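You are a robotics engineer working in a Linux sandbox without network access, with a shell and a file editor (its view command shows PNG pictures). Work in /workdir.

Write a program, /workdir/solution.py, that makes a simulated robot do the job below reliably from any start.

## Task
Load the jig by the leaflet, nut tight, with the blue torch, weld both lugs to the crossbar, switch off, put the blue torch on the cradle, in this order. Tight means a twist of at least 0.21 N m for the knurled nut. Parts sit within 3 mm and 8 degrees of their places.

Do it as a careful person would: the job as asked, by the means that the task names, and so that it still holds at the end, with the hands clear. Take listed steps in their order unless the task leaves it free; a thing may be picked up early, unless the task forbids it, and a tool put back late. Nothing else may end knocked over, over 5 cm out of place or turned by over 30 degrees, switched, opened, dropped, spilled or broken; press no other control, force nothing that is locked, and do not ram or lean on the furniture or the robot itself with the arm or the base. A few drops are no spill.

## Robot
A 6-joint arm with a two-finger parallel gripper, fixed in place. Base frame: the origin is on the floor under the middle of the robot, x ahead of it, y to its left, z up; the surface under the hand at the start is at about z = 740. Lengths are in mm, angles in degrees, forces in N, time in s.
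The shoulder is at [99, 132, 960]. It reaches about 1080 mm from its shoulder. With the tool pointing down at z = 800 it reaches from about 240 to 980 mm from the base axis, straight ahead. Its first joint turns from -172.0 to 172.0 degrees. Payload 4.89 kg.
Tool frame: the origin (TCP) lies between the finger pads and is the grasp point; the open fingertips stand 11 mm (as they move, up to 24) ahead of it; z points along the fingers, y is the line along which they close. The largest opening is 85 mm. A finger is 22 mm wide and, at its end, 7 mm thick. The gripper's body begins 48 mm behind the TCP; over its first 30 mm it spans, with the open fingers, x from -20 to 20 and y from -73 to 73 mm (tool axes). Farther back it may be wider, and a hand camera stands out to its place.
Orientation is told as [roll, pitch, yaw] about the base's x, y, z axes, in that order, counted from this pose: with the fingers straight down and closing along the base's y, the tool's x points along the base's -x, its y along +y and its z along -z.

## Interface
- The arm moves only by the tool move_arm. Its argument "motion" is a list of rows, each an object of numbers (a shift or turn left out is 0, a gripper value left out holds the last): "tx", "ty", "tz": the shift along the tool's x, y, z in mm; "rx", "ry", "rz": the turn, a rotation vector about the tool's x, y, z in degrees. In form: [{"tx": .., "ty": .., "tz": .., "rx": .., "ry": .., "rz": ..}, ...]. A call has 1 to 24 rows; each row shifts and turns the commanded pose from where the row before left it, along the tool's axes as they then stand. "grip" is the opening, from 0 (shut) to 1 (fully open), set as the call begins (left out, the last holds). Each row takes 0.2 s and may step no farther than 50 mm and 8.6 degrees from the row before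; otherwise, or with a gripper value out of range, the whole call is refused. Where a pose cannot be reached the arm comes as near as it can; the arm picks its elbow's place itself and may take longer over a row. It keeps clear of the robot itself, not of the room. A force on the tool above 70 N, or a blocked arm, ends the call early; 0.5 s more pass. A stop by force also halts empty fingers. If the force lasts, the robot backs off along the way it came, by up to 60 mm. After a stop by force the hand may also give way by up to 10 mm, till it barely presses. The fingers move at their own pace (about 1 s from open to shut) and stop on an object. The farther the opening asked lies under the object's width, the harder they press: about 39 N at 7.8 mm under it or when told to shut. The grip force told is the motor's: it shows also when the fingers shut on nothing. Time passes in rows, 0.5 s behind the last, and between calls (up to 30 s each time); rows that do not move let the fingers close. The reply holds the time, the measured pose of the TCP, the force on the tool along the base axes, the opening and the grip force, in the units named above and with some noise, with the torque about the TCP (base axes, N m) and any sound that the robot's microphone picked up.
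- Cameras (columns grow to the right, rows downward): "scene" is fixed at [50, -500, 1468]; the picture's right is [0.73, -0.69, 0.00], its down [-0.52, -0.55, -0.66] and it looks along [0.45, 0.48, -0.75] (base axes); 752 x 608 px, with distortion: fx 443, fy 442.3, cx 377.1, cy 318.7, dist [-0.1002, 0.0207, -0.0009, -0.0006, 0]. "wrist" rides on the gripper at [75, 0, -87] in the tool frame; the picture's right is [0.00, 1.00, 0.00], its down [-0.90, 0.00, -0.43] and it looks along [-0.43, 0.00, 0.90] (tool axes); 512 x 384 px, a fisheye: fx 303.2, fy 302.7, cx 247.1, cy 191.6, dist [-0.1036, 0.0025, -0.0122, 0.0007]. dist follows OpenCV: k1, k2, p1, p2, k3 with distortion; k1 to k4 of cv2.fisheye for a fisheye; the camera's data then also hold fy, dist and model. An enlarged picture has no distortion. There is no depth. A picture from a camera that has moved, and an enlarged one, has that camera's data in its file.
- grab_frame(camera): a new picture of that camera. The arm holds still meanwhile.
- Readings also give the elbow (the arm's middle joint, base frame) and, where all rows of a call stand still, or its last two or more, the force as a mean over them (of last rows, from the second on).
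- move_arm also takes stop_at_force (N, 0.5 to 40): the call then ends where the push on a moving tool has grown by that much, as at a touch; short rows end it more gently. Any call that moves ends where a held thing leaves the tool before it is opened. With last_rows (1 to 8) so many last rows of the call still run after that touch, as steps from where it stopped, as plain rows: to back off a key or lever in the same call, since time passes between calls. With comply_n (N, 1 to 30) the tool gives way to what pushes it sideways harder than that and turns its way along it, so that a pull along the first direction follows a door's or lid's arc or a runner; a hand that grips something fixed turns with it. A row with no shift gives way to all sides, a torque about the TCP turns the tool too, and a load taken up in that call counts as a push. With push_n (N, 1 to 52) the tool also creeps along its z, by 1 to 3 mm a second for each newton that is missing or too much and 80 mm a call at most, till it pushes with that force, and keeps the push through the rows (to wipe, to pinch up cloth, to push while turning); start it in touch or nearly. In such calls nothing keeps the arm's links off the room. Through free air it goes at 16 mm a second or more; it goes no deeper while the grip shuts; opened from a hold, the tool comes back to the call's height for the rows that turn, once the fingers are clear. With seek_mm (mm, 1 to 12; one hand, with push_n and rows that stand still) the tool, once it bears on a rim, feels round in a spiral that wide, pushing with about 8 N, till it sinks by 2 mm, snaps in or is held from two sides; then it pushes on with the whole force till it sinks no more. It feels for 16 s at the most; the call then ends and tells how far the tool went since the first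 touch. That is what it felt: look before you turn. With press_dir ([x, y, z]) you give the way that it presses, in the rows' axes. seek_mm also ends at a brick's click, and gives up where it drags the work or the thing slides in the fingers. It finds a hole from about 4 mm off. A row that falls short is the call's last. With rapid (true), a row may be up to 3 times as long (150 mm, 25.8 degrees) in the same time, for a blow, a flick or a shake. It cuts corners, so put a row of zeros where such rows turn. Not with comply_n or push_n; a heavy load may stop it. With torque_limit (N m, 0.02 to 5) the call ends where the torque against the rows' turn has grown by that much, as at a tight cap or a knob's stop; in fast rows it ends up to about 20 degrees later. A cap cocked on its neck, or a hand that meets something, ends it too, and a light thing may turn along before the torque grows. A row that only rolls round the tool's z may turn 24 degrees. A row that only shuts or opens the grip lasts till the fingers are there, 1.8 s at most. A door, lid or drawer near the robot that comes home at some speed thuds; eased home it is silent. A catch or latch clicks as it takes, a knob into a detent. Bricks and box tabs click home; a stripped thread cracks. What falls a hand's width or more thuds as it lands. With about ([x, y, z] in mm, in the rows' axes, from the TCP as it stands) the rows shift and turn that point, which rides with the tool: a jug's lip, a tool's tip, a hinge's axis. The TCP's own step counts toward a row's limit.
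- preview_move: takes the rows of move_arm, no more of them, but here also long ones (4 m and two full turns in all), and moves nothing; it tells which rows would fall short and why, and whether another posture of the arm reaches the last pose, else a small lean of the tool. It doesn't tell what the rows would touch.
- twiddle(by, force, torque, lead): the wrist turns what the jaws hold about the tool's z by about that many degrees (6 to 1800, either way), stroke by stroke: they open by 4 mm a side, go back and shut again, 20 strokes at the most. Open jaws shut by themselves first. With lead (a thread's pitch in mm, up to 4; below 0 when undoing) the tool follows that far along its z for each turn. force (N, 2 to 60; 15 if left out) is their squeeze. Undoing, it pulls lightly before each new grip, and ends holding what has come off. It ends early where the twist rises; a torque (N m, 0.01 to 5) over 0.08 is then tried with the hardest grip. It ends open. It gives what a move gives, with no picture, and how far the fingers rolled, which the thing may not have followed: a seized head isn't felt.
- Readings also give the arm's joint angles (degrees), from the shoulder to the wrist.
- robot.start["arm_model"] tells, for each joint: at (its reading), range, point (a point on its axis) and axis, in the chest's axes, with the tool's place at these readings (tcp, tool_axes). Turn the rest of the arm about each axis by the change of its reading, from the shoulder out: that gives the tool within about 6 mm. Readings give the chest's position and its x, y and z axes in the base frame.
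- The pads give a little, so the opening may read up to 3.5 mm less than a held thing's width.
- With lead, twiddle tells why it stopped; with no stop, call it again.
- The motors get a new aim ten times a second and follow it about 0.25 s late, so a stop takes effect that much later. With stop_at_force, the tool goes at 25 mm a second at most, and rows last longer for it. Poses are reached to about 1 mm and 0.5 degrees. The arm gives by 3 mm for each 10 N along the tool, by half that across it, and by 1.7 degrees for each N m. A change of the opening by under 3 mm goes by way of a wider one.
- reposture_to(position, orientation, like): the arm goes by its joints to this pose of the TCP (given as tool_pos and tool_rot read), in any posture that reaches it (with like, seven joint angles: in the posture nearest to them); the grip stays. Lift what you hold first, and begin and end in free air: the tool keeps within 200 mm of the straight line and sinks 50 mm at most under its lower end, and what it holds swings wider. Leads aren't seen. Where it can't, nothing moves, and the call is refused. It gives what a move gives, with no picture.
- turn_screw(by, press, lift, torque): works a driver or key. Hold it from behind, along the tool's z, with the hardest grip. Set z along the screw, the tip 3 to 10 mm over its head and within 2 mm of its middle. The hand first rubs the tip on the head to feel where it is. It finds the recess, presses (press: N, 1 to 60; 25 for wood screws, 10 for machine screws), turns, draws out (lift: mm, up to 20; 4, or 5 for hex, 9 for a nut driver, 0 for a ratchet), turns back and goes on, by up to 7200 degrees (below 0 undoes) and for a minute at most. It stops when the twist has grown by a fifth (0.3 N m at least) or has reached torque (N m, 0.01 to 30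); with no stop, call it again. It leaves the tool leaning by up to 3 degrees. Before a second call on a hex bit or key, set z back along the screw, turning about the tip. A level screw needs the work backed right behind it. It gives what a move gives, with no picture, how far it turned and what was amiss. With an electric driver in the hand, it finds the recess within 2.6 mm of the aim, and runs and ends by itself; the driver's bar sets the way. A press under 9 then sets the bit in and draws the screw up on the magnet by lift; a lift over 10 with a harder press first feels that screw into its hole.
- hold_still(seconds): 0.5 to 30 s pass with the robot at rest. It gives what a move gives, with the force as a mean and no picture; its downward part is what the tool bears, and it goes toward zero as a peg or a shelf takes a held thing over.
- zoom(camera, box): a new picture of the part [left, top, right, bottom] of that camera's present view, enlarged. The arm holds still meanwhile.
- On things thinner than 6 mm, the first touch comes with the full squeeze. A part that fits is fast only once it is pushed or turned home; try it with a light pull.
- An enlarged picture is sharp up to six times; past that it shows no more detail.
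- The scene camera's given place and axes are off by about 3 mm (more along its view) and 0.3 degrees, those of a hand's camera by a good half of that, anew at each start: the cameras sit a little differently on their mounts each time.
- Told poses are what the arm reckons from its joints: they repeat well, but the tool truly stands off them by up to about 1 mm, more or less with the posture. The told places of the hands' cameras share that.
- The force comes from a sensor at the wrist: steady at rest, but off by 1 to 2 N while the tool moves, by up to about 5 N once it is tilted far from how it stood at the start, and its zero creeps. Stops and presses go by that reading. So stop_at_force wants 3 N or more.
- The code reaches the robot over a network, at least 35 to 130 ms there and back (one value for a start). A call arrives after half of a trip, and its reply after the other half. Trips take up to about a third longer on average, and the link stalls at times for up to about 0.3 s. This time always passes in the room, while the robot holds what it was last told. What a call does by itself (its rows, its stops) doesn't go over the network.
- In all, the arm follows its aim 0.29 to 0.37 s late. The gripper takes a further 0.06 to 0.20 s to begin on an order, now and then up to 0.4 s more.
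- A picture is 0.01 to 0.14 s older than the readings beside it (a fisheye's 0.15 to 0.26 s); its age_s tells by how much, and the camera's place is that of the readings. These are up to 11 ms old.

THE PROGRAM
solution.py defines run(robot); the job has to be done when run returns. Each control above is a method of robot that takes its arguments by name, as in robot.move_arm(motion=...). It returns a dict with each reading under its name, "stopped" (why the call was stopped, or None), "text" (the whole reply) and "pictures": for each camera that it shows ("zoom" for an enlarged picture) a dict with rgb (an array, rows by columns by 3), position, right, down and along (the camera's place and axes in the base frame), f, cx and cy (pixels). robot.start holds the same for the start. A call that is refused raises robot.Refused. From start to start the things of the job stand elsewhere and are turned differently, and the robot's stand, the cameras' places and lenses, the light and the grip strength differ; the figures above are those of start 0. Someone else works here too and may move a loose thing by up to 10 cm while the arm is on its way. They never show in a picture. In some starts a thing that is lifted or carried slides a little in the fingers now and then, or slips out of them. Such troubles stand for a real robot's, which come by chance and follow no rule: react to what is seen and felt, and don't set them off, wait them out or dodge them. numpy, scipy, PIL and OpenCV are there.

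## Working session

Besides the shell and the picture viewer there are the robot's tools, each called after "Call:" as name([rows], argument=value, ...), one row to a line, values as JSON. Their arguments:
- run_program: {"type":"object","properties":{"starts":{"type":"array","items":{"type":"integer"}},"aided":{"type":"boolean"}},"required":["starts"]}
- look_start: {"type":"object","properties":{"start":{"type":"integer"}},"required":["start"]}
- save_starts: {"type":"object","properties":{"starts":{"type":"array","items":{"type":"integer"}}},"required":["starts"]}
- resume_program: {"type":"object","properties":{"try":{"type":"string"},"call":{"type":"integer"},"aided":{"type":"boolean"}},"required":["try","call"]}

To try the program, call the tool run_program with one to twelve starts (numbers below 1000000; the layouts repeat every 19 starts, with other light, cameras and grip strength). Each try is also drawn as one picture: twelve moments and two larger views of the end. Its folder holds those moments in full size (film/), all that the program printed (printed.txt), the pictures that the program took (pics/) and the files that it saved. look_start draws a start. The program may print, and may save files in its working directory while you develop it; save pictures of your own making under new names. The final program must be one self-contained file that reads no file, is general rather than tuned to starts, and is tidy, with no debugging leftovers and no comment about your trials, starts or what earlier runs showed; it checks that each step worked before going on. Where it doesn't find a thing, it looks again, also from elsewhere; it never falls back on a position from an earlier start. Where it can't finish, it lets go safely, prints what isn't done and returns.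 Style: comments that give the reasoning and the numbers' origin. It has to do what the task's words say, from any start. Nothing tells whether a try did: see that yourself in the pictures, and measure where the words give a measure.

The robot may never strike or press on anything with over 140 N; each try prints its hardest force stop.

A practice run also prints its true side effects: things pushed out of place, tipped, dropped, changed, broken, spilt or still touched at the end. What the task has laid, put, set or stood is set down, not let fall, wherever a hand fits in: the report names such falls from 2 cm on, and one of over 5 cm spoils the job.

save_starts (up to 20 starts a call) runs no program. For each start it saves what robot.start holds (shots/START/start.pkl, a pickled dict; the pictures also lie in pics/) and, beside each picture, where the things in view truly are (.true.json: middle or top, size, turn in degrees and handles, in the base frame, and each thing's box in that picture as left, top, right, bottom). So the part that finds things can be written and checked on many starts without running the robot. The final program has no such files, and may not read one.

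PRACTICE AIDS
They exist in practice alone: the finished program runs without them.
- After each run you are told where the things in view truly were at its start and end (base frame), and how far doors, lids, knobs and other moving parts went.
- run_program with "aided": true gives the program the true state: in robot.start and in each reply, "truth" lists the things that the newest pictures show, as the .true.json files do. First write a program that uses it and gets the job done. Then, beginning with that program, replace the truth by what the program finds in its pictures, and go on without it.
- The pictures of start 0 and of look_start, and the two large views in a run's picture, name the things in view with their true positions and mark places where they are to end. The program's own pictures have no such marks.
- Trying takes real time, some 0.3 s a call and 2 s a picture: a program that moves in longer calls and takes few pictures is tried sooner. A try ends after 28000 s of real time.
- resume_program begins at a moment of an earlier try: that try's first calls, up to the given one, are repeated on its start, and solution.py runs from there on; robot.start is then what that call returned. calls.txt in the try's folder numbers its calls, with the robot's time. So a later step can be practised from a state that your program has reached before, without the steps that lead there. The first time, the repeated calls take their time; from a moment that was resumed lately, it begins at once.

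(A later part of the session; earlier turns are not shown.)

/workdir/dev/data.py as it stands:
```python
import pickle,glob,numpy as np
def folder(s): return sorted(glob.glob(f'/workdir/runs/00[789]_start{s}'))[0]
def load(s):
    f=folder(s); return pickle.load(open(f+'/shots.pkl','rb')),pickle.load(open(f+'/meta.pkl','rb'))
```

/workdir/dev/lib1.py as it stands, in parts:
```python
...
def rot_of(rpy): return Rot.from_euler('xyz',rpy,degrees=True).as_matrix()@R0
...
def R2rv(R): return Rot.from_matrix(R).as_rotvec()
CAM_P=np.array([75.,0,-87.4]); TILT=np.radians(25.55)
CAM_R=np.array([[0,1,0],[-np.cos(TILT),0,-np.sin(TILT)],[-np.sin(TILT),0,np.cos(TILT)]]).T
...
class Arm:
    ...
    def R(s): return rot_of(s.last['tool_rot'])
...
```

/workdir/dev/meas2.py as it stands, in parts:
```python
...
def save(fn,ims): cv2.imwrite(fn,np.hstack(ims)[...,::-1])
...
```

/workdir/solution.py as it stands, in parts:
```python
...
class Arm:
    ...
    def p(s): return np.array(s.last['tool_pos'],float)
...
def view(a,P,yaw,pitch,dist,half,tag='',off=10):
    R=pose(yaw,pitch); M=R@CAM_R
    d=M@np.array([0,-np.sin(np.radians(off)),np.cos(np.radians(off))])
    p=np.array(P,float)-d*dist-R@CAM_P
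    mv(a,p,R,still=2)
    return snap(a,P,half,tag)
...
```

View /tmp/a.png

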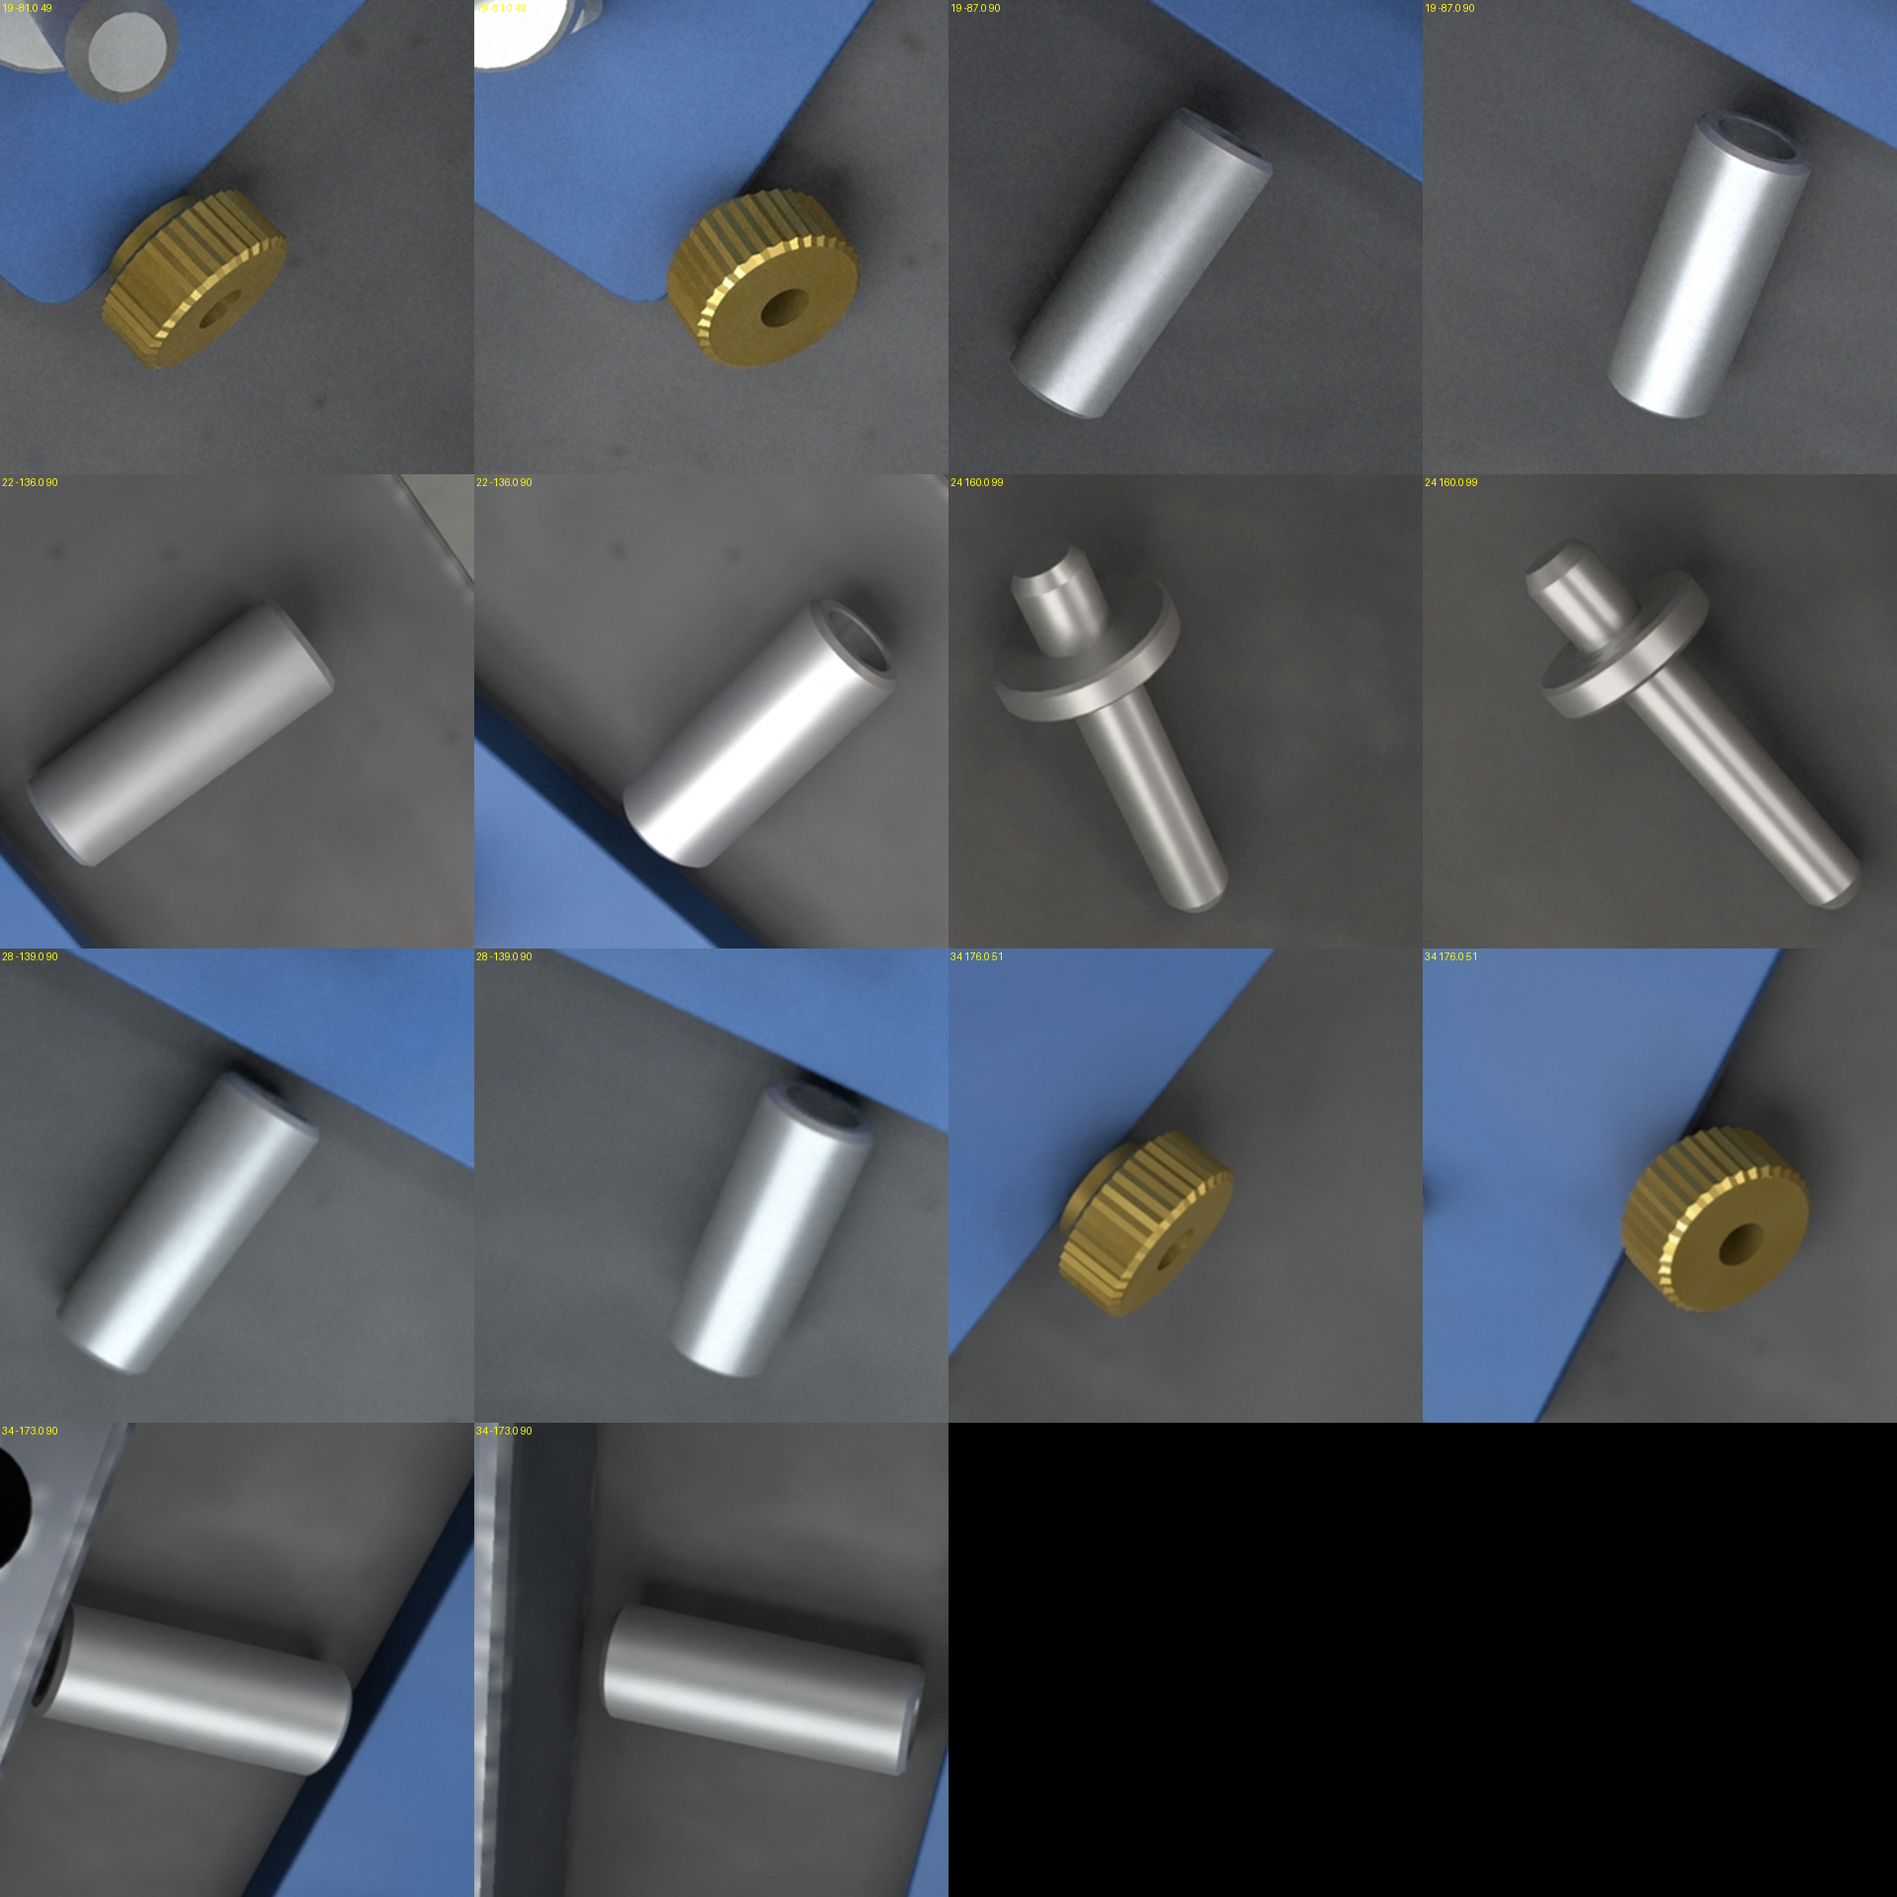

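```bash
mkdir -p /workdir/dev/src; cd /workdir/dev/src; cat > 1_geometry.py <<'E'
"""Load the lug jig, tighten the nut, weld both lugs, switch the torch off and put it on its cradle.

Every thing has a small 3-D model. Its edges are fitted to pictures of the hand camera to tell where it is,
and its solids tell which grips and ways are clear. Lengths are in mm, angles in degrees, forces in N.
Sizes of things were measured in calibrated close-up pictures; those of the robot come from its data sheet.
"""
import itertools
import math

import cv2
import numpy as np
from scipy.spatial.transform import Rotation

X, Y, Z = np.eye(3)
TABLE = 740.0


class GiveUp(Exception):
    """The job can't be taken further."""


# ---------------------------------------------------------------- geometry

def vec(*numbers):
    return np.array(numbers, float)


def norm(v):
    return float(np.linalg.norm(v))


def unit(v):
    return v / (np.linalg.norm(v, axis=-1, keepdims=True) + 1e-12)


def turn(vector):
    """Rotation matrix of a rotation vector in degrees."""
    return cv2.Rodrigues(np.radians(np.asarray(vector, float)))[0]


def turn_of(R):
    return np.degrees(Rotation.from_matrix(R).as_rotvec())


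def angle(a, b):
    return math.degrees(math.atan2(norm(np.cross(a, b)), a @ b))


def swing(a, b):
    """The shortest rotation that takes direction a to direction b."""
    return turn(unit(np.cross(a, b)) * angle(a, b))


def heading(v):
    return math.degrees(math.atan2(v[1], v[0]))


def wrap(degrees):
    return (degrees + 180) % 360 - 180


def tool_down(yaw, pitch=0.0):
    """Fingers down; the camera side faces yaw + 180. A positive pitch lifts the camera side."""
    return turn(Z * yaw) @ np.diag([-1.0, 1.0, -1.0]) @ turn(Y * pitch)


class Pose:
    def __init__(self, p=(0, 0, 0), R=np.eye(3)):
        self.p, self.R = np.array(p, float), R

    def __call__(self, points):
        return np.asarray(points, float) @ self.R.T + self.p

    def __matmul__(self, other):
        return Pose(self(other.p), self.R @ other.R)

    @property
    def inverse(self):
        return Pose(-self.R.T @ self.p, self.R.T)

    @property
    def axis(self):
        return self.R[:, 2]

    def shifted(self, by):
        return Pose(self.p + by, self.R)


class Shape:
    """Solids and edges of one rigid thing, in its own frame."""

    def __init__(self, spacing=2.0):
        self.spacing = spacing
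        self.solids = np.zeros((0, 16))  # centre, axes, half sizes, corner radius
        self.rods = []  # cylinders whose outline counts as an edge
        self.points = np.zeros((0, 3))
        self.tangents = np.zeros((0, 3))

    def block(self, centre, half, radius=0.0, R=np.eye(3)):
        self.solids = np.vstack([self.solids, np.r_[centre, R.ravel(), half, radius]])
        return self

    def rod(self, a, b, radius, outline=False):
        a, b = vec(*a), vec(*b)
        if outline:
            self.rods.append((a, b, radius))
        return self.block((a + b) / 2, (radius, radius, norm(b - a) / 2), radius, swing(Z, b - a))

    def post(self, x, y, low, high, radius, outline=False):
        return self.rod((x, y, low), (x, y, high), radius, outline)

    def _edge(self, points, tangents):
        self.points = np.vstack([self.points, points])
        self.tangents = np.vstack([self.tangents, tangents])
        return self

    def _stations(self, length, least):
        n = max(least, round(length / self.spacing))
        return (np.arange(n)[:, None] + 0.5) / n

    def line(self, *corners):
        for a, b in zip(np.array(corners, float), np.array(corners, float)[1:]):
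            t = self._stations(norm(b - a), 2)
            self._edge(a + t * (b - a), unit(b - a) + 0 * t)
        return self

    def circle(self, centre, radius, first=0, sweep=360, R=np.eye(3)):
        a = np.radians(first + sweep * self._stations(math.radians(sweep) * radius, sweep // 20))
        x, y = R[:, 0], R[:, 1]
        return self._edge(centre + radius * (np.cos(a) * x + np.sin(a) * y), np.cos(a) * y - np.sin(a) * x)

    def frame(self, centre, hx, hy, corner=0.0):
        """The straight stretches of a level rectangle."""
        for side in (1, -1):
            self.line(centre + vec(corner - hx, side * hy, 0), centre + vec(hx - corner, side * hy, 0))
            self.line(centre + vec(side * hx, corner - hy, 0), centre + vec(side * hx, hy - corner, 0))
        return self

    def edges(self, eye):
        """Points and directions of all edges, with the outlines that the rods show to an eye there."""
        points, tangents = [self.points], [self.tangents]
        for a, b, radius in self.rods:
            along = unit(b - a)
            out = eye - a - (eye - a) @ along * along
            if norm(out) > max(2 * radius, 0.12 * norm(eye - a)):
                t, sine = self._stations(norm(b - a), 2), radius / norm(out)
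                for side in (1, -1):
                    normal = sine * unit(out) + side * math.sqrt(1 - sine ** 2) * np.cross(along, unit(out))
                    points.append(a + t * (b - a) + radius * normal)
                    tangents.append(along + 0 * t)
        return np.vstack(points), np.vstack(tangents)


class Solids:
    """The solids of some (shape, pose) pairs in one frame."""

    def __init__(self, placed):
        rows = [np.zeros((0, 16))]
        for shape, pose in placed:
            s = shape.solids
            rows.append(np.c_[pose(s[:, :3]), (pose.R @ s[:, 3:12].reshape(-1, 3, 3)).reshape(-1, 9), s[:, 12:]])
        self.rows = np.vstack(rows)

    @staticmethod
    def _distances(rows, points):
        q = np.abs((points - rows[:, None, :3]) @ rows[:, 3:12].reshape(-1, 3, 3)) - rows[:, None, 12:15]
        radius = rows[:, 15:]
        x, y, z = q[..., 0] + radius, q[..., 1] + radius, q[..., 2]
        side = np.hypot(np.maximum(x, 0), np.maximum(y, 0)) + np.minimum(np.maximum(x, y), 0) - radius
        return np.hypot(np.maximum(side, 0), np.maximum(z, 0)) + np.minimum(np.maximum(side, z), 0)

    def distance(self, points, within=20.0):
        """Signed distance of each point from the nearest solid, told up to `within`."""
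        points = np.atleast_2d(points)
        middle = (points.min(0) + points.max(0)) / 2
        reach = np.linalg.norm(points - middle, axis=1).max() + within
        near = self.rows[self._distances(self.rows, middle[None])[:, 0] < reach]
        return self._distances(near, points).min(0, initial=within)

    def hide(self, points, eye):
        """Which points are out of the eye's sight. The 3 mm steps are finer than the thinnest peg."""
        steps = np.arange(1.5, min(150, np.linalg.norm(eye - points, axis=1).min() - 5), 3)
        rays = points[:, None] + unit(eye - points)[:, None] * steps[:, None]
        return (self.distance(rays.reshape(-1, 3), 0).reshape(len(points), -1) < -0.2).any(1)
E
cat > /tmp/t0.py <<'E'
import sys; sys.path.insert(0,'/workdir/dev')
from data import *; from lib1 import *
for s in (19,24,28,36):
    S,M=load(s); d=[];e=[]
    for x in S:
        pic=x['pic']; Mx=np.c_[pic['right'],pic['down'],pic['along']]; R=Mx@CAM_R.T
        d.append(pic['position']-(np.array(x['p'])+R@CAM_P)); e.append(np.degrees(R2rv(rot_of(x['rot']).T@R)))
    d=np.array(d); print(s,d.mean(0).round(2),d.std(0).round(2),np.abs(d-d.mean(0)).max(0).round(2),np.mean(e,0).round(3),np.std(e,0).round(3))
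E
python3 /tmp/t0.py
```

```text
19 [0.19 0.31 0.16] [0.16 0.16 0.16] [0.3  0.36 0.37] [ 0.045 -0.003  0.056] [0.045 0.035 0.034]
24 [-0.66 -0.32  0.11] [0.17 0.2  0.21] [0.42 0.41 0.61] [-0.033  0.098  0.026] [0.039 0.034 0.025]
28 [ 0.28 -0.05 -0.05] [0.16 0.16 0.2 ] [0.36 0.32 0.46] [0.047 0.121 0.023] [0.053 0.043 0.032]
36 [-0.22 -0.34  0.04] [0.11 0.21 0.15] [0.25 0.74 0.34] [-0.04   0.04   0.065] [0.025 0.032 0.027]
```

```bash
cd /workdir/dev/src; ls; cat > 3_vision.py <<'E'


# ---------------------------------------------------------------- seeing

# The hand camera on its mount, in the tool's frame (columns: right, down, along).
CAMERA = Pose((75, 0, -87.4), turn(Y * -25.55) @ turn(Z * 90))
CLEAR_EDGE = 0.04  # step of log brightness per pixel that stands well above the grain


def pixels(lens, q):
    """Where points given in a camera's frame fall in its picture."""
    x = q[:, :2] / np.maximum(q[:, 2:], 1.0)
    r = np.linalg.norm(x, axis=1, keepdims=True) + 1e-9
    if lens.get("model") == "fisheye":
        a = np.arctan(r)
        x = x / r * a * np.polyval(np.r_[lens["dist"][::-1], 1], a * a)
    elif "dist" in lens:
        x = x * np.polyval(np.r_[lens["dist"][1::-1], 1], np.minimum(r * r, 3))
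    return x * (lens["f"], lens.get("fy", lens["f"])) + (lens["cx"], lens["cy"])


def sample(image, uv):
    uv = uv.astype(np.float32)
    return cv2.remap(image, uv[..., 0], uv[..., 1], cv2.INTER_LINEAR)


def structure(rgb, blur):
    """Structure tensor of the log colours: it tells edges alike in bright and dim light."""
    image = cv2.GaussianBlur(np.log(rgb.astype(np.float32) + 20), (0, 0), blur)
    gx, gy = (cv2.Sobel(image, cv2.CV_32F, i, 1 - i, scale=0.125) for i in (1, 0))
    return np.dstack([(gx * gx).mean(2), (gx * gy).mean(2), (gy * gy).mean(2)])


def edge_strength(tensor, nx, ny):
    """How much more the picture changes along the normal (nx, ny) than across it."""
    xx, xy, yy = tensor[..., 0], tensor[..., 1], tensor[..., 2]
    along = np.maximum(xx * nx * nx + 2 * xy * nx * ny + yy * ny * ny, 0)
    return np.maximum(np.sqrt(along) - 1.5 * np.sqrt(np.maximum(xx + yy - along, 0)), 0)


class Picture:
    def __init__(self, data, tool_position=None, opening=85.0, mount=CAMERA):
        """With tool_position it is the hand camera's; then its place follows from the tool's and the mount."""
        self.rgb, self.lens, self.opening = data["rgb"], data, opening
        axes = Rotation.from_matrix(np.c_[data["right"], data["down"], data["along"]]).as_matrix()
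        self.camera = Pose(data["position"], axes)
        self.tensor = structure(self.rgb, 1.0)
        self.tool = self.planes = None
        if tool_position is not None:
            self.tool = Pose(tool_position, axes @ CAMERA.R.T)
            self.camera = self.tool @ mount

    def project(self, points):
        return pixels(self.lens, self.camera.inverse(np.atleast_2d(points)))

    def shows(self, points, margin=4):
        uv = self.project(points)
        return ((uv > margin) & (uv < vec(*self.rgb.shape[1::-1]) - margin)).all(1)

    def plan(self, low, size, z, step):
        """The plane at height z as seen from above, from corner `low` on, and which of it is in view."""
        x, y = np.meshgrid(*(low[i] + step * np.arange(size[i]) for i in (0, 1)))
        points = np.c_[x.ravel(), y.ravel(), np.full(x.size, z)]
        return sample(self.rgb, self.project(points).reshape(*x.shape, 2)), self.shows(points).reshape(x.shape)


class Sighting:
    """The edges of a shape that one picture should show, about where the shape is thought to be."""

    def __init__(self, picture, shape, pose, others):
        self.picture = picture
        eye = picture.camera.p
        points, tangents = shape.edges(pose.inverse(eye))
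        keep = picture.shows(pose(points))
        if keep.any():
            keep[keep] = ~Solids([(shape, pose)]).hide(pose(points[keep]), eye)
        self.own = max(1, keep.sum())
        if keep.any():
            hand = [(hand_shape(picture.opening), picture.tool)] if picture.tool else []
            keep[keep] = ~Solids(list(others) + hand).hide(pose(points[keep]), eye)
        self.points, self.tangents = points[keep], tangents[keep]

    def profiles(self, pose, reach):
        """Edge strength within `reach` mm across each edge; also the offsets in mm, and the planes' normals."""
        picture, points, tangents = self.picture, pose(self.points), self.tangents @ pose.R.T
        rays = points - picture.camera.p
        normals = unit(np.cross(tangents, rays))
        uv = picture.project(points)
        along = unit(picture.project(points + 0.1 * tangents) - uv)
        across = np.c_[-along[:, 1], along[:, 0]]
        per_mm = ((picture.project(points + 0.1 * normals) - uv) * across).sum(1) * 10
        width = max(reach * np.median(np.abs(per_mm)), 1.0)
        steps = np.linspace(-width, width, 2 * math.ceil(2 * width) + 1)
        tensor = sample(picture.tensor, uv[:, None] + across[:, None] * steps[:, None])
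        return edge_strength(tensor, across[:, :1], across[:, 1:]), steps / per_mm[:, None], normals

    def match(self, pose, reach):
        """For each edge point: how far along its normal the likeliest edge lies, and how much that counts."""
        strength, offsets, normals = self.profiles(pose, 1.3 * reach)
        before, at, after = strength[:, :-2], strength[:, 1:-1], strength[:, 2:]
        t = np.linspace(-1, 1, strength.shape[1])[1:-1]
        worth = np.where((at >= before) & (at > after), np.sqrt(at) * (1 - 0.7 * t * t), 0)
        i, k = np.arange(len(worth)), worth.argmax(1)
        a, b, c = before[i, k], at[i, k], after[i, k]
        between = np.clip(0.5 * (a - c) / np.minimum(a - 2 * b + c, -1e-6), -0.5, 0.5)
        offset = offsets[i, k + 1] + between * (offsets[:, 1] - offsets[:, 0])
        return offset, np.minimum(b / CLEAR_EDGE, 1) ** 2 * (worth[i, k] > 0), normals

    def score(self, pose):
        """The share of the edges that the picture bears out, 0 to 1."""
        return float(np.minimum(self.profiles(pose, 0.4)[0].max(1) / CLEAR_EDGE, 1).mean())


def sightings(shape, pose, pictures, others):
    seen = [Sighting(picture, shape, pose, others) for picture in pictures]
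    return [s for s in seen if len(s.points) >= max(12, 0.3 * s.own)]


def equations(seen, pose, reach):
    """Weighted linear equations for a small shift and turn (radians, about its origin) of a shape."""
    for s in seen:
        offset, weight, normals = s.match(pose, reach)
        points = pose(s.points)
        pixel = norm(pose.p - s.picture.camera.p) / s.picture.lens["f"]
        # The errors within a picture go together, so a whole picture counts like one fine measurement.
        weight = np.sqrt(weight / (1 + (offset / max(reach / 2, pixel)) ** 2) / len(offset)) / (0.03 + 0.15 * pixel)
        yield s, points, normals * weight[:, None], offset * weight


def fit(shape, pose, pictures, others=(), slack=(5, 5, 1, 1, 1, 10), axes=np.eye(3), reaches=(3, 1.5, 0.8)):
    """Fit a shape to pictures. `slack`: how far its place and turn may be off along and about `axes`.

    Returns the pose and the share of its edges that the pictures bear out.
    """
    prior = np.kron(np.eye(2), axes.T) / np.r_[slack[:3], np.radians(slack[3:])][:, None]
    start = pose
    for reach in reaches:
        seen = sightings(shape, pose, pictures, others)
        if not seen:
            return pose, 0.0
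        for _ in range(3):
            A = [prior]
            b = [prior @ np.r_[start.p - pose.p, np.radians(turn_of(start.R @ pose.R.T))]]
            for _, points, normals, offset in equations(seen, pose, reach):
                A.append(np.c_[normals, np.cross(points - pose.p, normals)])
                b.append(offset)
            step = np.linalg.lstsq(np.vstack(A), np.concatenate(b), rcond=None)[0]
            pose = Pose(pose.p + step[:3], turn(np.degrees(step[3:])) @ pose.R)
    return pose, float(np.average([s.score(pose) for s in seen], weights=[len(s.points) for s in seen]))


def calibrate(shape, pose, pictures, mount):
    """Fit a level shape and the hand camera's mount together, from pictures taken all round it."""
    # The mount is told to within about 2 mm and 0.2 degrees.
    prior = np.diag(np.r_[0, 0, 0, 1e4, 1e4, 0, [1 / 3] * 3, [1 / math.radians(0.4)] * 3])
    for reach in (6, 4, 2, 1.2, 0.8):
        seen = sightings(shape, pose, pictures, ())
        for _ in range(3):
            A = [prior]
            b = [prior @ np.r_[[0] * 6, CAMERA.p - mount.p, np.radians(turn_of(CAMERA.R @ mount.R.T))]]
            for s, points, normals, offset in equations(seen, pose, reach):
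                R, eye = s.picture.tool.R, s.picture.camera.p
                A.append(np.c_[normals, np.cross(points - pose.p, normals),
                               -normals @ R, -np.cross(points - eye, normals) @ R])
                b.append(offset)
            step = np.linalg.lstsq(np.vstack(A), np.concatenate(b), rcond=None)[0]
            pose = Pose(pose.p + step[:3], turn(np.degrees(step[3:6])) @ pose.R)
            mount = Pose(mount.p + step[6:9], turn(np.degrees(step[9:])) @ mount.R)
            for picture in pictures:
                picture.camera = picture.tool @ mount
    return pose, mount, min((s.score(pose) for s in seen), default=0.0)
E
cat > 2_shapes.py <<'E'


# ---------------------------------------------------------------- the hand

def fingertip(opening):
    """How far the fingertips stand ahead of the TCP: the fingers swing on links 57.5 long."""
    return math.sqrt(57.5 ** 2 - (opening / 2 - 5.7) ** 2) - 33


def hand_shape(opening):
    half, tip = opening / 2, fingertip(opening)
    hand = Shape().block((0, 0, -63), (20, 40, 15))
    for side in (1, -1):
        hand.block((0, side * (half + 3.5), tip - 5), (11, 3.5, 5))
        hand.block((0, side * (half + 6.5), tip - 27.5), (11, 6.5, 17.5))
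        hand.block((0, side * (half + 17), tip - 58.5), (14, 17, 16.5))
        hand.block((0, side * (half + 10), tip - 58.5), (19.5, 10, 14))
    return hand


# ---------------------------------------------------------------- the things

def jig_shape():
    """Origin on the plate between the yellow rings; x away from the label, y toward the stud."""
    jig = Shape(4).block((0, 5, -8), (125, 90, 8), 8).frame(vec(0, 5, 0), 125, 90, 12)
    for side in (1, -1):
        jig.circle(vec(85 * side, 0, 0), 11.5).circle(vec(85 * side, 0, 0), 6.3)
        jig.post(45 * side, -43.3, 0, 30, 5).post(112 * side, 80, 0, 6, 7.5).post(112 * side, -71, 0, 6, 7.5)
        jig.block((15.2 * side, 74, 50), (2.3, 7, 4))
    return jig.post(0, 38, 0, 76, 4).block((0, 74, 23), (17.5, 7, 23)).post(113, -40, 0, 10, 9)


JIG = jig_shape()
E
cd /workdir/dev; cat > build.py <<'E'
import glob,sys
src=''.join(open(f).read() for f in sorted(glob.glob('/workdir/dev/src/[0-9]*.py')))
open('/workdir/dev/core.py','w').write(src)
if len(sys.argv)>1:
    tail=''.join(open(f).read() for f in sys.argv[1:] if f!='final')
    open('/workdir/solution.py','w').write(src+tail)
E
cat > viz.py <<'E'
from core import *
from PIL import Image, ImageDraw
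def overlay(pic,items,others=(),crop=None,size=512,text=''):
    """items: list of (shape,pose); crop: (centre point, half mm)"""
    H,W=pic.rgb.shape[:2]; box=(0,0,W,H)
    if crop is not None:
        c=pic.project(crop[0])[0]; h=crop[1]*pic.lens['f']/norm(np.array(crop[0])-pic.camera.p); box=(c[0]-h,c[1]-h,c[0]+h,c[1]+h)
    k=size/(box[2]-box[0]); A=np.array([[k,0,-k*box[0]],[0,k,-k*box[1]]])
    im=Image.fromarray(cv2.warpAffine(pic.rgb,A,(size,int(k*(box[3]-box[1])+.5)),flags=cv2.INTER_CUBIC)); d=ImageDraw.Draw(im)
    for shape,pose in items:
        s=Sighting(pic,shape,pose,others)
        if len(s.points):
            for u,v in pic.project(pose(s.points))@A[:,:2].T+A[:,2]: d.rectangle([u-.5,v-.5,u+.5,v+.5],fill=(0,255,0))
    d.text((2,2),text,fill='yellow'); return im
def montage(ims,cols,out='/tmp/a.png'):
    w=max(i.width for i in ims); h=max(i.height for i in ims)
    W=Image.new('RGB',(w*cols,h*((len(ims)+cols-1)//cols)))
    for k,i in enumerate(ims): W.paste(i,((k%cols)*w,(k//cols)*h))
    W.save(out)
def rect(pic,pose,hx,hy,z=0,res=.4,grid=10):
    x,y=np.meshgrid(np.arange(-hx,hx+1e-6,res),np.arange(hy,-hy-1e-6,-res)); P=pose(np.c_[x.ravel(),y.ravel(),np.full(x.size,z)])
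    uv=pic.project(P).reshape(*x.shape,2).astype(np.float32)
    im=Image.fromarray(cv2.remap(pic.rgb,uv[...,0],uv[...,1],cv2.INTER_CUBIC)); d=ImageDraw.Draw(im)
    if grid:
        for gx in range(-int(hx//grid)*grid,int(hx)+1,grid):
            for gy in range(-int(hy//grid)*grid,int(hy)+1,grid):
                u,v=(gx+hx)/res,(hy-gy)/res; big=gx%(5*grid)==0 and gy%(5*grid)==0
                d.rectangle([u-big,v-big,u+big,v+big],fill=(255,255,0) if gx or gy else (255,0,0))
    return im
E
cat > cal.py <<'E'
from viz import *; from data import *
import time
out={}
for s in range(19,38):
    S,M=load(s); t=time.time()
    pics=[Picture(x['pic'],x['p'],x['op']) for x in S[:4]]
    j=Pose(np.r_[M['jig'][0],756],turn(Z*M['jig'][1]))
    jig,mount,sc=calibrate(JIG,j,pics,CAMERA); out[s]=(jig,mount)
    res=[ (lambda o,w,n: round(float(np.sqrt((w*o*o).sum()/w.sum())),2))(*k.match(jig,.8)) for k in sightings(JIG,jig,pics,())]
    print(s,jig.p.round(2),round(heading(jig.R[:,0]),2),(mount.p-CAMERA.p).round(2),turn_of(mount.R@CAMERA.R.T).round(2),round(sc,2),res,round(time.time()-t,1))
    if s==19: montage([overlay(p,[(JIG,jig)],size=800) for p in pics[:2]],2)
pickle.dump(out,open('cal.pkl','wb'))
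E
python3 build.py; python3 cal.py
```

```text
1_geometry.py
19 [599.93 169.78 756.32] -0.18 [-0.84  0.29  3.82] [0.13 0.03 0.09] 0.99 [0.35, 0.23, 0.25, 0.24] 0.4
20 [599.98  70.17 756.55] -0.15 [-1.02  1.85  0.09] [-0.16 -0.13  0.08] 0.99 [0.28, 0.31, 0.3, 0.29] 0.5
21 [ 509.1  -481.41  755.55] -45.07 [-0.76 -1.    4.8 ] [-0.11 -0.01  0.05] 0.99 [0.25, 0.19, 0.18, 0.19] 0.5
22 [ 473.85 -303.96  756.04] -44.71 [-0.6   0.25  1.74] [-0.07 -0.02 -0.13] 0.93 [0.3, 0.29, 0.27, 0.26] 0.4
23 [ 544.59 -374.87  756.48] -45.01 [0.46 1.01 2.26] [-0.01 -0.08 -0.01] 0.99 [0.31, 0.29, 0.3, 0.29] 0.4
24 [699.65  70.28 756.66] -0.2 [-1.19  1.22  0.57] [0.03 0.09 0.12] 0.98 [0.26, 0.29, 0.26, 0.29] 0.5
25 [ 508.84 -339.78  756.02] -45.1 [-0.76  0.23  0.52] [ 0.06 -0.1  -0.03] 0.97 [0.25, 0.21, 0.18, 0.2] 0.5
26 [269.73 509.95 756.42] 45.17 [-0.4   2.78 -1.67] [0.09 0.21 0.08] 0.99 [0.27, 0.29, 0.28, 0.26] 0.4
27 [600.21 120.95 755.22] 0.18 [-1.35  0.44  1.59] [ 0.12  0.08 -0.08] 0.98 [0.2, 0.23, 0.21, 0.22] 0.5
28 [ 545.22 -445.99  756.21] -44.79 [0.41 0.29 2.05] [-0.06  0.11 -0.04] 0.97 [0.27, 0.29, 0.3, 0.23] 0.5
29 [ 473.67 -232.97  755.11] -45.08 [-0.76  0.56  2.42] [-0.1   0.08  0.16] 0.99 [0.26, 0.29, 0.27, 0.29] 0.5
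30 [ 403.24 -304.03  756.  ] -45.0 [-1.68 -0.17  2.4 ] [ 0.02 -0.05  0.02] 0.99 [0.21, 0.23, 0.22, 0.21] 0.4
31 [600.22 119.76 756.44] 0.04 [0.07 0.8  2.45] [ 0.01 -0.   -0.13] 0.99 [0.19, 0.23, 0.2, 0.19] 0.5
32 [445.55 473.43 755.72] 44.97 [ 1.87 -0.34 -1.06] [ 0.14 -0.04  0.16] 0.99 [0.29, 0.29, 0.3, 0.29] 0.5
33 [ 544.58 -304.41  756.03] -45.02 [-0.68  0.57 -0.74] [0.11 0.07 0.05] 0.99 [0.25, 0.24, 0.26, 0.24] 0.4
34 [650.27  19.76 756.53] -0.04 [-1.33 -0.46  2.15] [ 0.06 -0.   -0.02] 0.99 [0.28, 0.28, 0.27, 0.28] 0.5
35 [ 366.79 -338.86  756.27] -44.97 [ 0.09 -0.01  0.75] [ 0.02  0.08 -0.15] 0.99 [0.24, 0.42, 0.26, 0.32] 0.5
36 [ 438.88 -480.54  756.21] -44.98 [0.41 2.42 0.93] [-0.26 -0.01 -0.01] 1.0 [0.25, 0.27, 0.25, 0.23] 0.6
37 [ 474.22 -376.05  756.89] -45.01 [-1.92  1.71 -1.1 ] [-0.01  0.03  0.07] 0.99 [0.29, 0.29, 0.29, 0.3] 0.4
```

View /tmp/a.png

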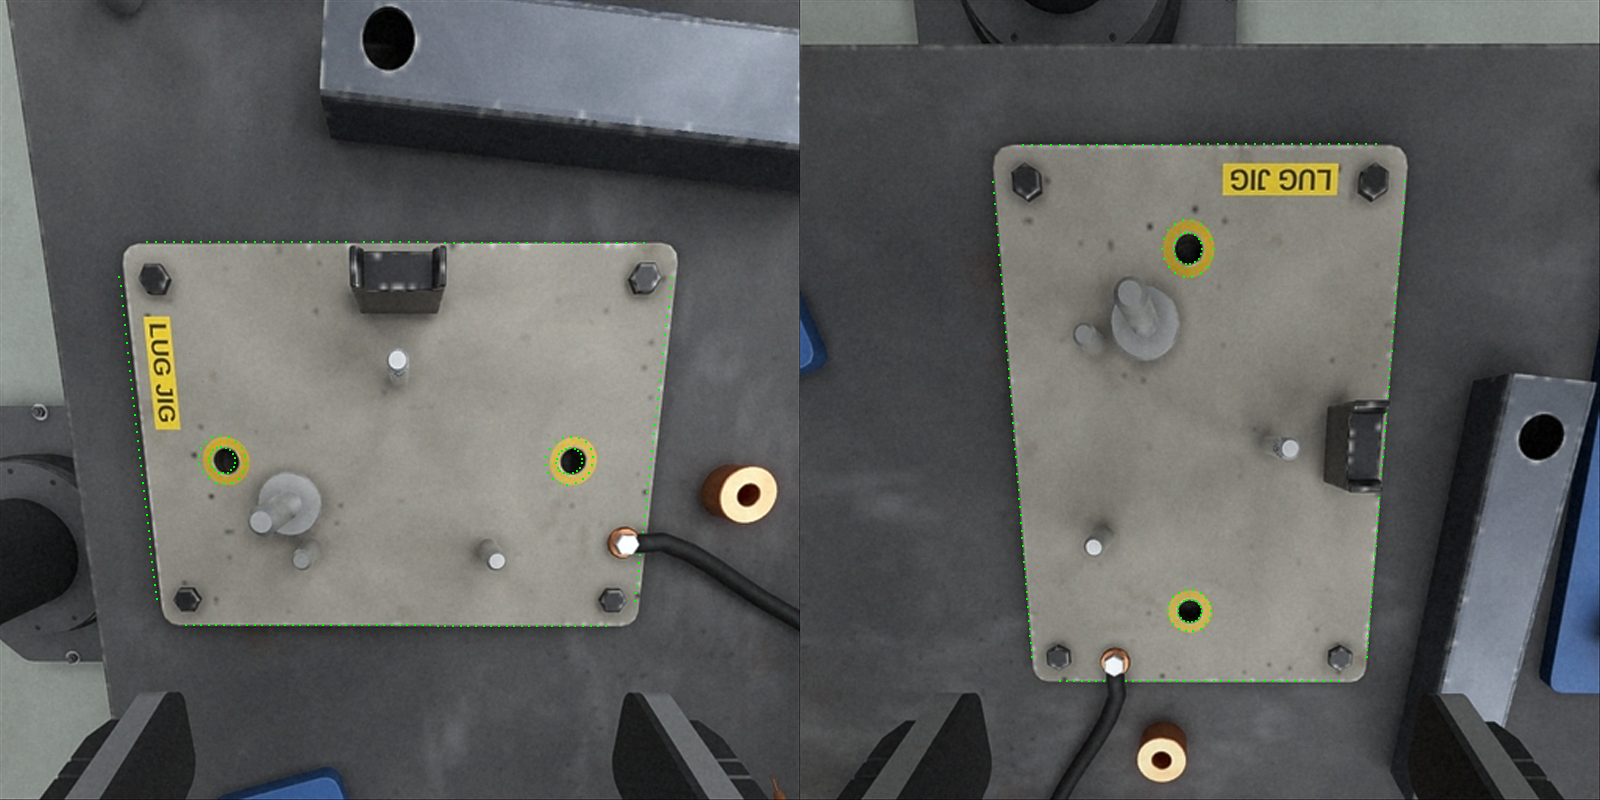

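```bash
cd /workdir/dev; cat > /tmp/t1.py <<'E'
import sys; sys.path.insert(0,'/workdir/dev')
from viz import *; from data import *
cal=pickle.load(open('/workdir/dev/cal.pkl','rb'))
parts={'ringA':Shape(1).circle(vec(85,0,0),11.5),'holeA':Shape(1).circle(vec(85,0,0),6.3),'ringB':Shape(1).circle(vec(-85,0,0),11.5),'holeB':Shape(1).circle(vec(-85,0,0),6.3)}
lines={'u+':((125,-60,0),(125,80,0)),'u-':((-125,-60,0),(-125,80,0)),'v+':((-110,95,0),(110,95,0)),'v-':((-110,-85,0),(110,-85,0))}
acc={}
for s in range(19,38):
    S,M=load(s); jig,mount=cal[s]; row=[]
    for x in S[:4]:
        p=Picture(x['pic'],x['p'],x['op'],mount)
        q,sc=fit(JIG,jig,[p],slack=(9,9,.001,.001,.001,5),reaches=(3,2,1)); row.append(str((jig.inverse(q.p))[:2].round(1)))
        for k,sh in parts.items():
            g=Sighting(p,sh,q,()); o,w,n=g.match(q,2); c=sh.points.mean(0); r=unit((g.points-c))@q.R.T
            d=o/(n*r).sum(1); acc.setdefault(k,[]).append(np.median(d))
        for k,(a,b) in lines.items():
            sh=Shape(3).line(a,b); g=Sighting(p,sh,q,())
            if len(g.points)>5:
                o,w,n=g.match(q,2); r=q.R[:,0 if k[0]=='u' else 1]; acc.setdefault(k,[]).append(np.median(o/(n@r)))
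    print(s,*row)
for k,v in acc.items(): print(k,np.mean(v).round(2),np.std(v).round(2))
E
python3 /tmp/t1.py
```

```text
19 [1.9 0. ] [-0.   0.1] [-0.   0.1] [-0.1 -0.2]
20 [ 0.1 -0. ] [-0.2  0.2] [0.1 0.1] [-0.  -0.2]
21 [ 0.1 -0.1] [-0.1  0.1] [0.1 0. ] [-0.1 -0. ]
22 [-0.2 -0. ] [ 0.1 -0.1] [ 0.  -0.1] [-0.   0.2]
23 [ 0.1 -0. ] [-0.1 -0.1] [0.  0.1] [-0.  0.]
24 [0.  0.1] [0.1 0.1] [-0.1  0. ] [-0.  -0.2]
25 [-0. -0.] [-0.  0.] [ 0. -0.] [0. 0.]
26 [0.1 0.1] [ 0.  -0.1] [-0.2  0.1] [-0.  -0.1]
27 [-0.1  0. ] [ 0.2 -0. ] [-0.1 -0.1] [-0.   0.1]
28 [ 0.2 -0.1] [-0.2 -0.1] [0.1 0.1] [-0.1  0.1]
29 [0. 0.] [0.  0.2] [-0.  0.] [-0.  -0.3]
30 [-0.1  0. ] [ 0.2 -0. ] [-0.1 -0. ] [-0.  0.]
31 [ 0.1 -0.1] [-0.1 -0.1] [0.1 0.1] [-0.   0.1]
32 [0.2 0.1] [-0.1 -0. ] [-0.1  0.1] [ 0.1 -0.1]
33 [0.  0.1] [ 0.1 -0.1] [-0.1  0. ] [ 0.  -0.1]
34 [ 0. -0.] [-0. -0.] [0. 0.] [-0.1  0. ]
35 [-0.1  0.1] [ 0.4 -0.4] [-0.2 -0.1] [0.  0.3]
36 [ 0.1 -0.1] [-0.2  0. ] [0.1 0.1] [-0.  -0.1]
37 [ 0.1 -0. ] [-0.2  0.1] [0.1 0.1] [-0.  -0.2]
ringA -0.16 0.11
holeA -0.54 0.28
ringB -0.38 0.1
holeB -0.41 0.19
u+ 0.0 0.11
u- -0.02 0.07
v+ 0.0 0.06
v- 0.02 0.06
```

```bash
cd /workdir/dev; python3 - <<'E'
import re
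p='src/3_vision.py'; s=open(p).read()
s=s.replace('''    """Structure tensor of the log colours: it tells edges alike in bright and dim light."""
    image = cv2.GaussianBlur(np.log(rgb.astype(np.float32) + 20), (0, 0), blur)
    gx, gy = (cv2.Sobel(image, cv2.CV_32F, i, 1 - i, scale=0.125) for i in (1, 0))
''','''    """Structure tensor of the colours, relative to the brightness round about: alike in bright and dim light."""
    image = cv2.GaussianBlur(rgb.astype(np.float32), (0, 0), blur)
    level = cv2.GaussianBlur(image, (0, 0), 4) + 20
    gx, gy = (cv2.Sobel(image, cv2.CV_32F, i, 1 - i, scale=0.125) / level for i in (1, 0))
''')
s=s.replace("step of log brightness per pixel","relative step of brightness per pixel")
s=s.replace('''        return float(np.minimum(self.profiles(pose, 0.4)[0].max(1) / CLEAR_EDGE, 1).mean())
''','''        tolerance = max(0.5, 0.8 * self.picture.pixel(pose.p))
        offset, weight, _ = self.match(pose, 2 * tolerance, nearest=True)
        return float((np.sqrt(weight) * np.clip(2 - np.abs(offset) / tolerance, 0, 1)).mean())
''')
s=s.replace("def match(self, pose, reach):","def match(self, pose, reach, nearest=False):")
s=s.replace("worth = np.where((at >= before) & (at > after), np.sqrt(at) * (1 - 0.7 * t * t), 0)","worth = np.sqrt(np.minimum(at, CLEAR_EDGE) if nearest else at) * (1 - 0.7 * t * t)\n        worth *= (at >= before) & (at > after)")
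s=s.replace('''        pixel = norm(pose.p - s.picture.camera.p) / s.picture.lens["f"]
''','''        pixel = s.picture.pixel(pose.p)
''')
s=s.replace('''    def shows(self, points''','''    def pixel(self, point):
        """The size of a pixel there, in mm."""
        return norm(point - self.camera.p) / self.lens["f"]

    def shows(self, points''')
open(p,'w').write(s)
E
python3 build.py; cat > /tmp/t2.py <<'E'
import sys; sys.path.insert(0,'/workdir/dev')
from viz import *; from data import *
s=19;S,M=load(s)
pics=[Picture(x['pic'],x['p'],x['op']) for x in S[:4]]
j=Pose(np.r_[M['jig'][0],756],turn(Z*M['jig'][1])); mount=CAMERA
for k in range(3):
    j,mount,sc=calibrate(JIG,j,pics,mount); print(j.p,mount.p-CAMERA.p,sc,[round(g.score(j),2) for g in sightings(JIG,j,pics,())])
for x in S[:4]: print(x['p'],x['rot'],x['pic']['position'],x['pic']['age_s'])
E
python3 /tmp/t2.py; head -12 ../runs/007_start19/calls.txt | cut -c1-150; python3 cal.py | cut -c1-90;python3 /tmp/t1.py | tail -8
```

```text
[599.90160535 169.79492    756.38887199] [-0.81150001  0.28576521  3.87304636] 0.5647519644620175 [0.56, 0.99, 0.99, 0.99]
[599.9000361  169.79488383 756.38932809] [-0.80459348  0.28650194  3.87390419] 0.5645762336563299 [0.56, 0.99, 0.99, 0.99]
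[599.89898269 169.79495783 756.38872111] [-0.79858687  0.2846123   3.87486556] 0.5644830337220736 [0.56, 0.99, 0.99, 0.99]
[603.1, 124.9, 956.2] [0.0, 9.9, -89.9] [ 603.1  184.3 1055.5] 0.228
[653.2, 175.0, 957.2] [-0.1, 10.0, -0.1] [ 594.6  175.6 1056.6] 0.216
[602.4, 225.3, 957.3] [-0.2, 10.0, 90.0] [ 602.4  166.7 1056.7] 0.214
[545.8, 175.1, 955.3] [0.4, -20.0, 0.1] [ 445.7  174.7 1011.7] 0.235
1 3.5 s move_arm
2 3.5 s zoom
3 6.8 s move_arm
4 6.8 s zoom
5 10.1 s move_arm
6 10.2 s zoom
7 13.5 s move_arm
8 13.5 s zoom
9 16.6 s move_arm
10 16.6 s zoom
11 18.7 s move_arm
12 18.8 s zoom
19 [599.9  169.79 756.39] -0.19 [-0.81  0.29  3.87] [0.12 0.03 0.09] 0.56 [0.34, 0.23, 0.2
20 [599.98  70.18 756.53] -0.15 [-1.05  1.9   0.1 ] [-0.15 -0.12  0.08] 0.97 [0.27, 0.31, 
21 [ 509.1  -481.42  755.57] -45.08 [-0.77 -0.96  4.93] [-0.1  -0.01  0.06] 0.99 [0.25, 0.
22 [ 473.85 -303.96  756.07] -44.72 [-0.61  0.26  1.77] [-0.07 -0.02 -0.13] 0.91 [0.29, 0.
23 [ 544.58 -374.86  756.52] -45.02 [0.42 1.06 2.19] [-0.01 -0.07 -0.01] 0.98 [0.29, 0.3, 
24 [699.65  70.28 756.66] -0.2 [-1.18  1.24  0.6 ] [0.03 0.08 0.12] 0.97 [0.25, 0.27, 0.25
25 [ 508.84 -339.78  756.09] -45.11 [-0.78  0.22  0.61] [ 0.05 -0.1  -0.01] 0.96 [0.25, 0.
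26 [269.72 509.96 756.47] 45.17 [-0.4   2.79 -1.61] [0.09 0.21 0.09] 0.99 [0.26, 0.29, 0.2
27 [600.21 120.94 755.25] 0.19 [-1.31  0.42  1.7 ] [ 0.11  0.07 -0.08] 0.98 [0.2, 0.23, 0.
28 [ 545.23 -445.99  756.19] -44.8 [0.39 0.24 1.95] [-0.07  0.12 -0.04] 0.92 [0.28, 0.3, 0
29 [ 473.67 -232.97  755.14] -45.09 [-0.75  0.54  2.44] [-0.11  0.08  0.17] 0.98 [0.25, 0.
30 [ 403.24 -304.03  756.01] -45.01 [-1.66 -0.19  2.53] [ 0.01 -0.05  0.03] 0.99 [0.21, 0.
31 [600.23 119.76 756.45] 0.04 [0.08 0.77 2.6 ] [ 0.   -0.01 -0.13] 0.99 [0.2, 0.23, 0.19,
32 [445.55 473.43 755.73] 44.97 [ 1.96 -0.34 -1.12] [ 0.14 -0.05  0.16] 0.97 [0.28, 0.28, 
33 [ 544.58 -304.41  756.09] -45.03 [-0.69  0.53 -0.71] [0.1  0.07 0.05] 0.99 [0.24, 0.23,
34 [650.27  19.76 756.6 ] -0.04 [-1.33 -0.47  2.09] [ 0.06  0.   -0.02] 0.99 [0.26, 0.26, 
35 [ 366.79 -338.86  756.34] -44.97 [-0.    0.03  0.81] [ 0.03  0.09 -0.15] 0.98 [0.24, 0.
36 [ 438.89 -480.54  756.24] -44.98 [0.37 2.44 1.  ] [-0.26 -0.01 -0.01] 0.99 [0.23, 0.25,
37 [ 474.23 -376.04  756.96] -45.01 [-1.93  1.74 -1.19] [-0.01  0.04  0.07] 0.98 [0.28, 0.
ringA -0.14 0.08
holeA -0.49 0.18
ringB -0.29 0.08
holeB -0.43 0.12
u+ 0.02 0.11
u- -0.02 0.07
v+ 0.0 0.06
v- 0.02 0.06
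```

```bash
cd /workdir/dev; cat >> data.py <<'E'
def pictures(s):
    from core import Picture
    S,M=load(s); jig,mount=pickle.load(open('/workdir/dev/cal.pkl','rb'))[s]
    for x in S: x['P']=Picture(x['pic'],x['p'],x['op'],mount)
    return S,M,jig
def truths(M,name): return [t for t in M['things'].values() if t['name']==name]
E
cat > /tmp/t3.py <<'E'
import sys; sys.path.insert(0,'/workdir/dev')
from viz import *; from data import *
ims=[]
for s in (24,31):
    S,M,jig=pictures(s); pics=[x['P'] for x in S[4:14]]
    for name,hx,hy,zs in (('blue pin board',95,120,(13,)),('blue lug board',142.5,40,(13,))):
        t=truths(M,name)[0]; p=Pose(np.r_[t['centre'][:2],752],turn(Z*t['yaw']))
        p,sc=fit(Shape(4).frame(vec(0,0,0),hx,hy,10),p,pics,slack=(5,5,3,.01,.01,3)); print(s,name,t['centre'],t['yaw'],p.p.round(1),heading(p.R[:,0]),sc)
        best=min(pics,key=lambda q:norm((q.camera.p-p.p)[:2])-1000*q.shows(p([[hx,hy,0],[-hx,-hy,0],[hx,-hy,0],[-hx,hy,0]])).sum())
        for z in zs: ims.append(rect(best,p,150,hy+10,z,.4))
W=Image.new('RGB',(1502,910))
for k,i in enumerate(ims): W.paste(i,((k//2)*751,(k%2)*652))
W.save('/tmp/a.png')
E
python3 /tmp/t3.py
```

```text
24 blue pin board [722.0, 414.0, 754.0] -98.0 [722.4 414.6 751.2] -97.79454979867064 0.9430011066244389
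24 blue lug board [608.0, -205.0, 752.0] -96.0 [ 607.6 -204.1  751.3] -96.12011962847778 1.0
31 blue pin board [600.0, 442.0, 754.0] -86.0 [600.5 441.2 750.7] -85.90511673044332 0.9601464238826205
31 blue lug board [618.0, -225.0, 752.0] -72.0 [ 618.2 -225.6  751.5] -71.85869263114496 0.9832748034712439
```

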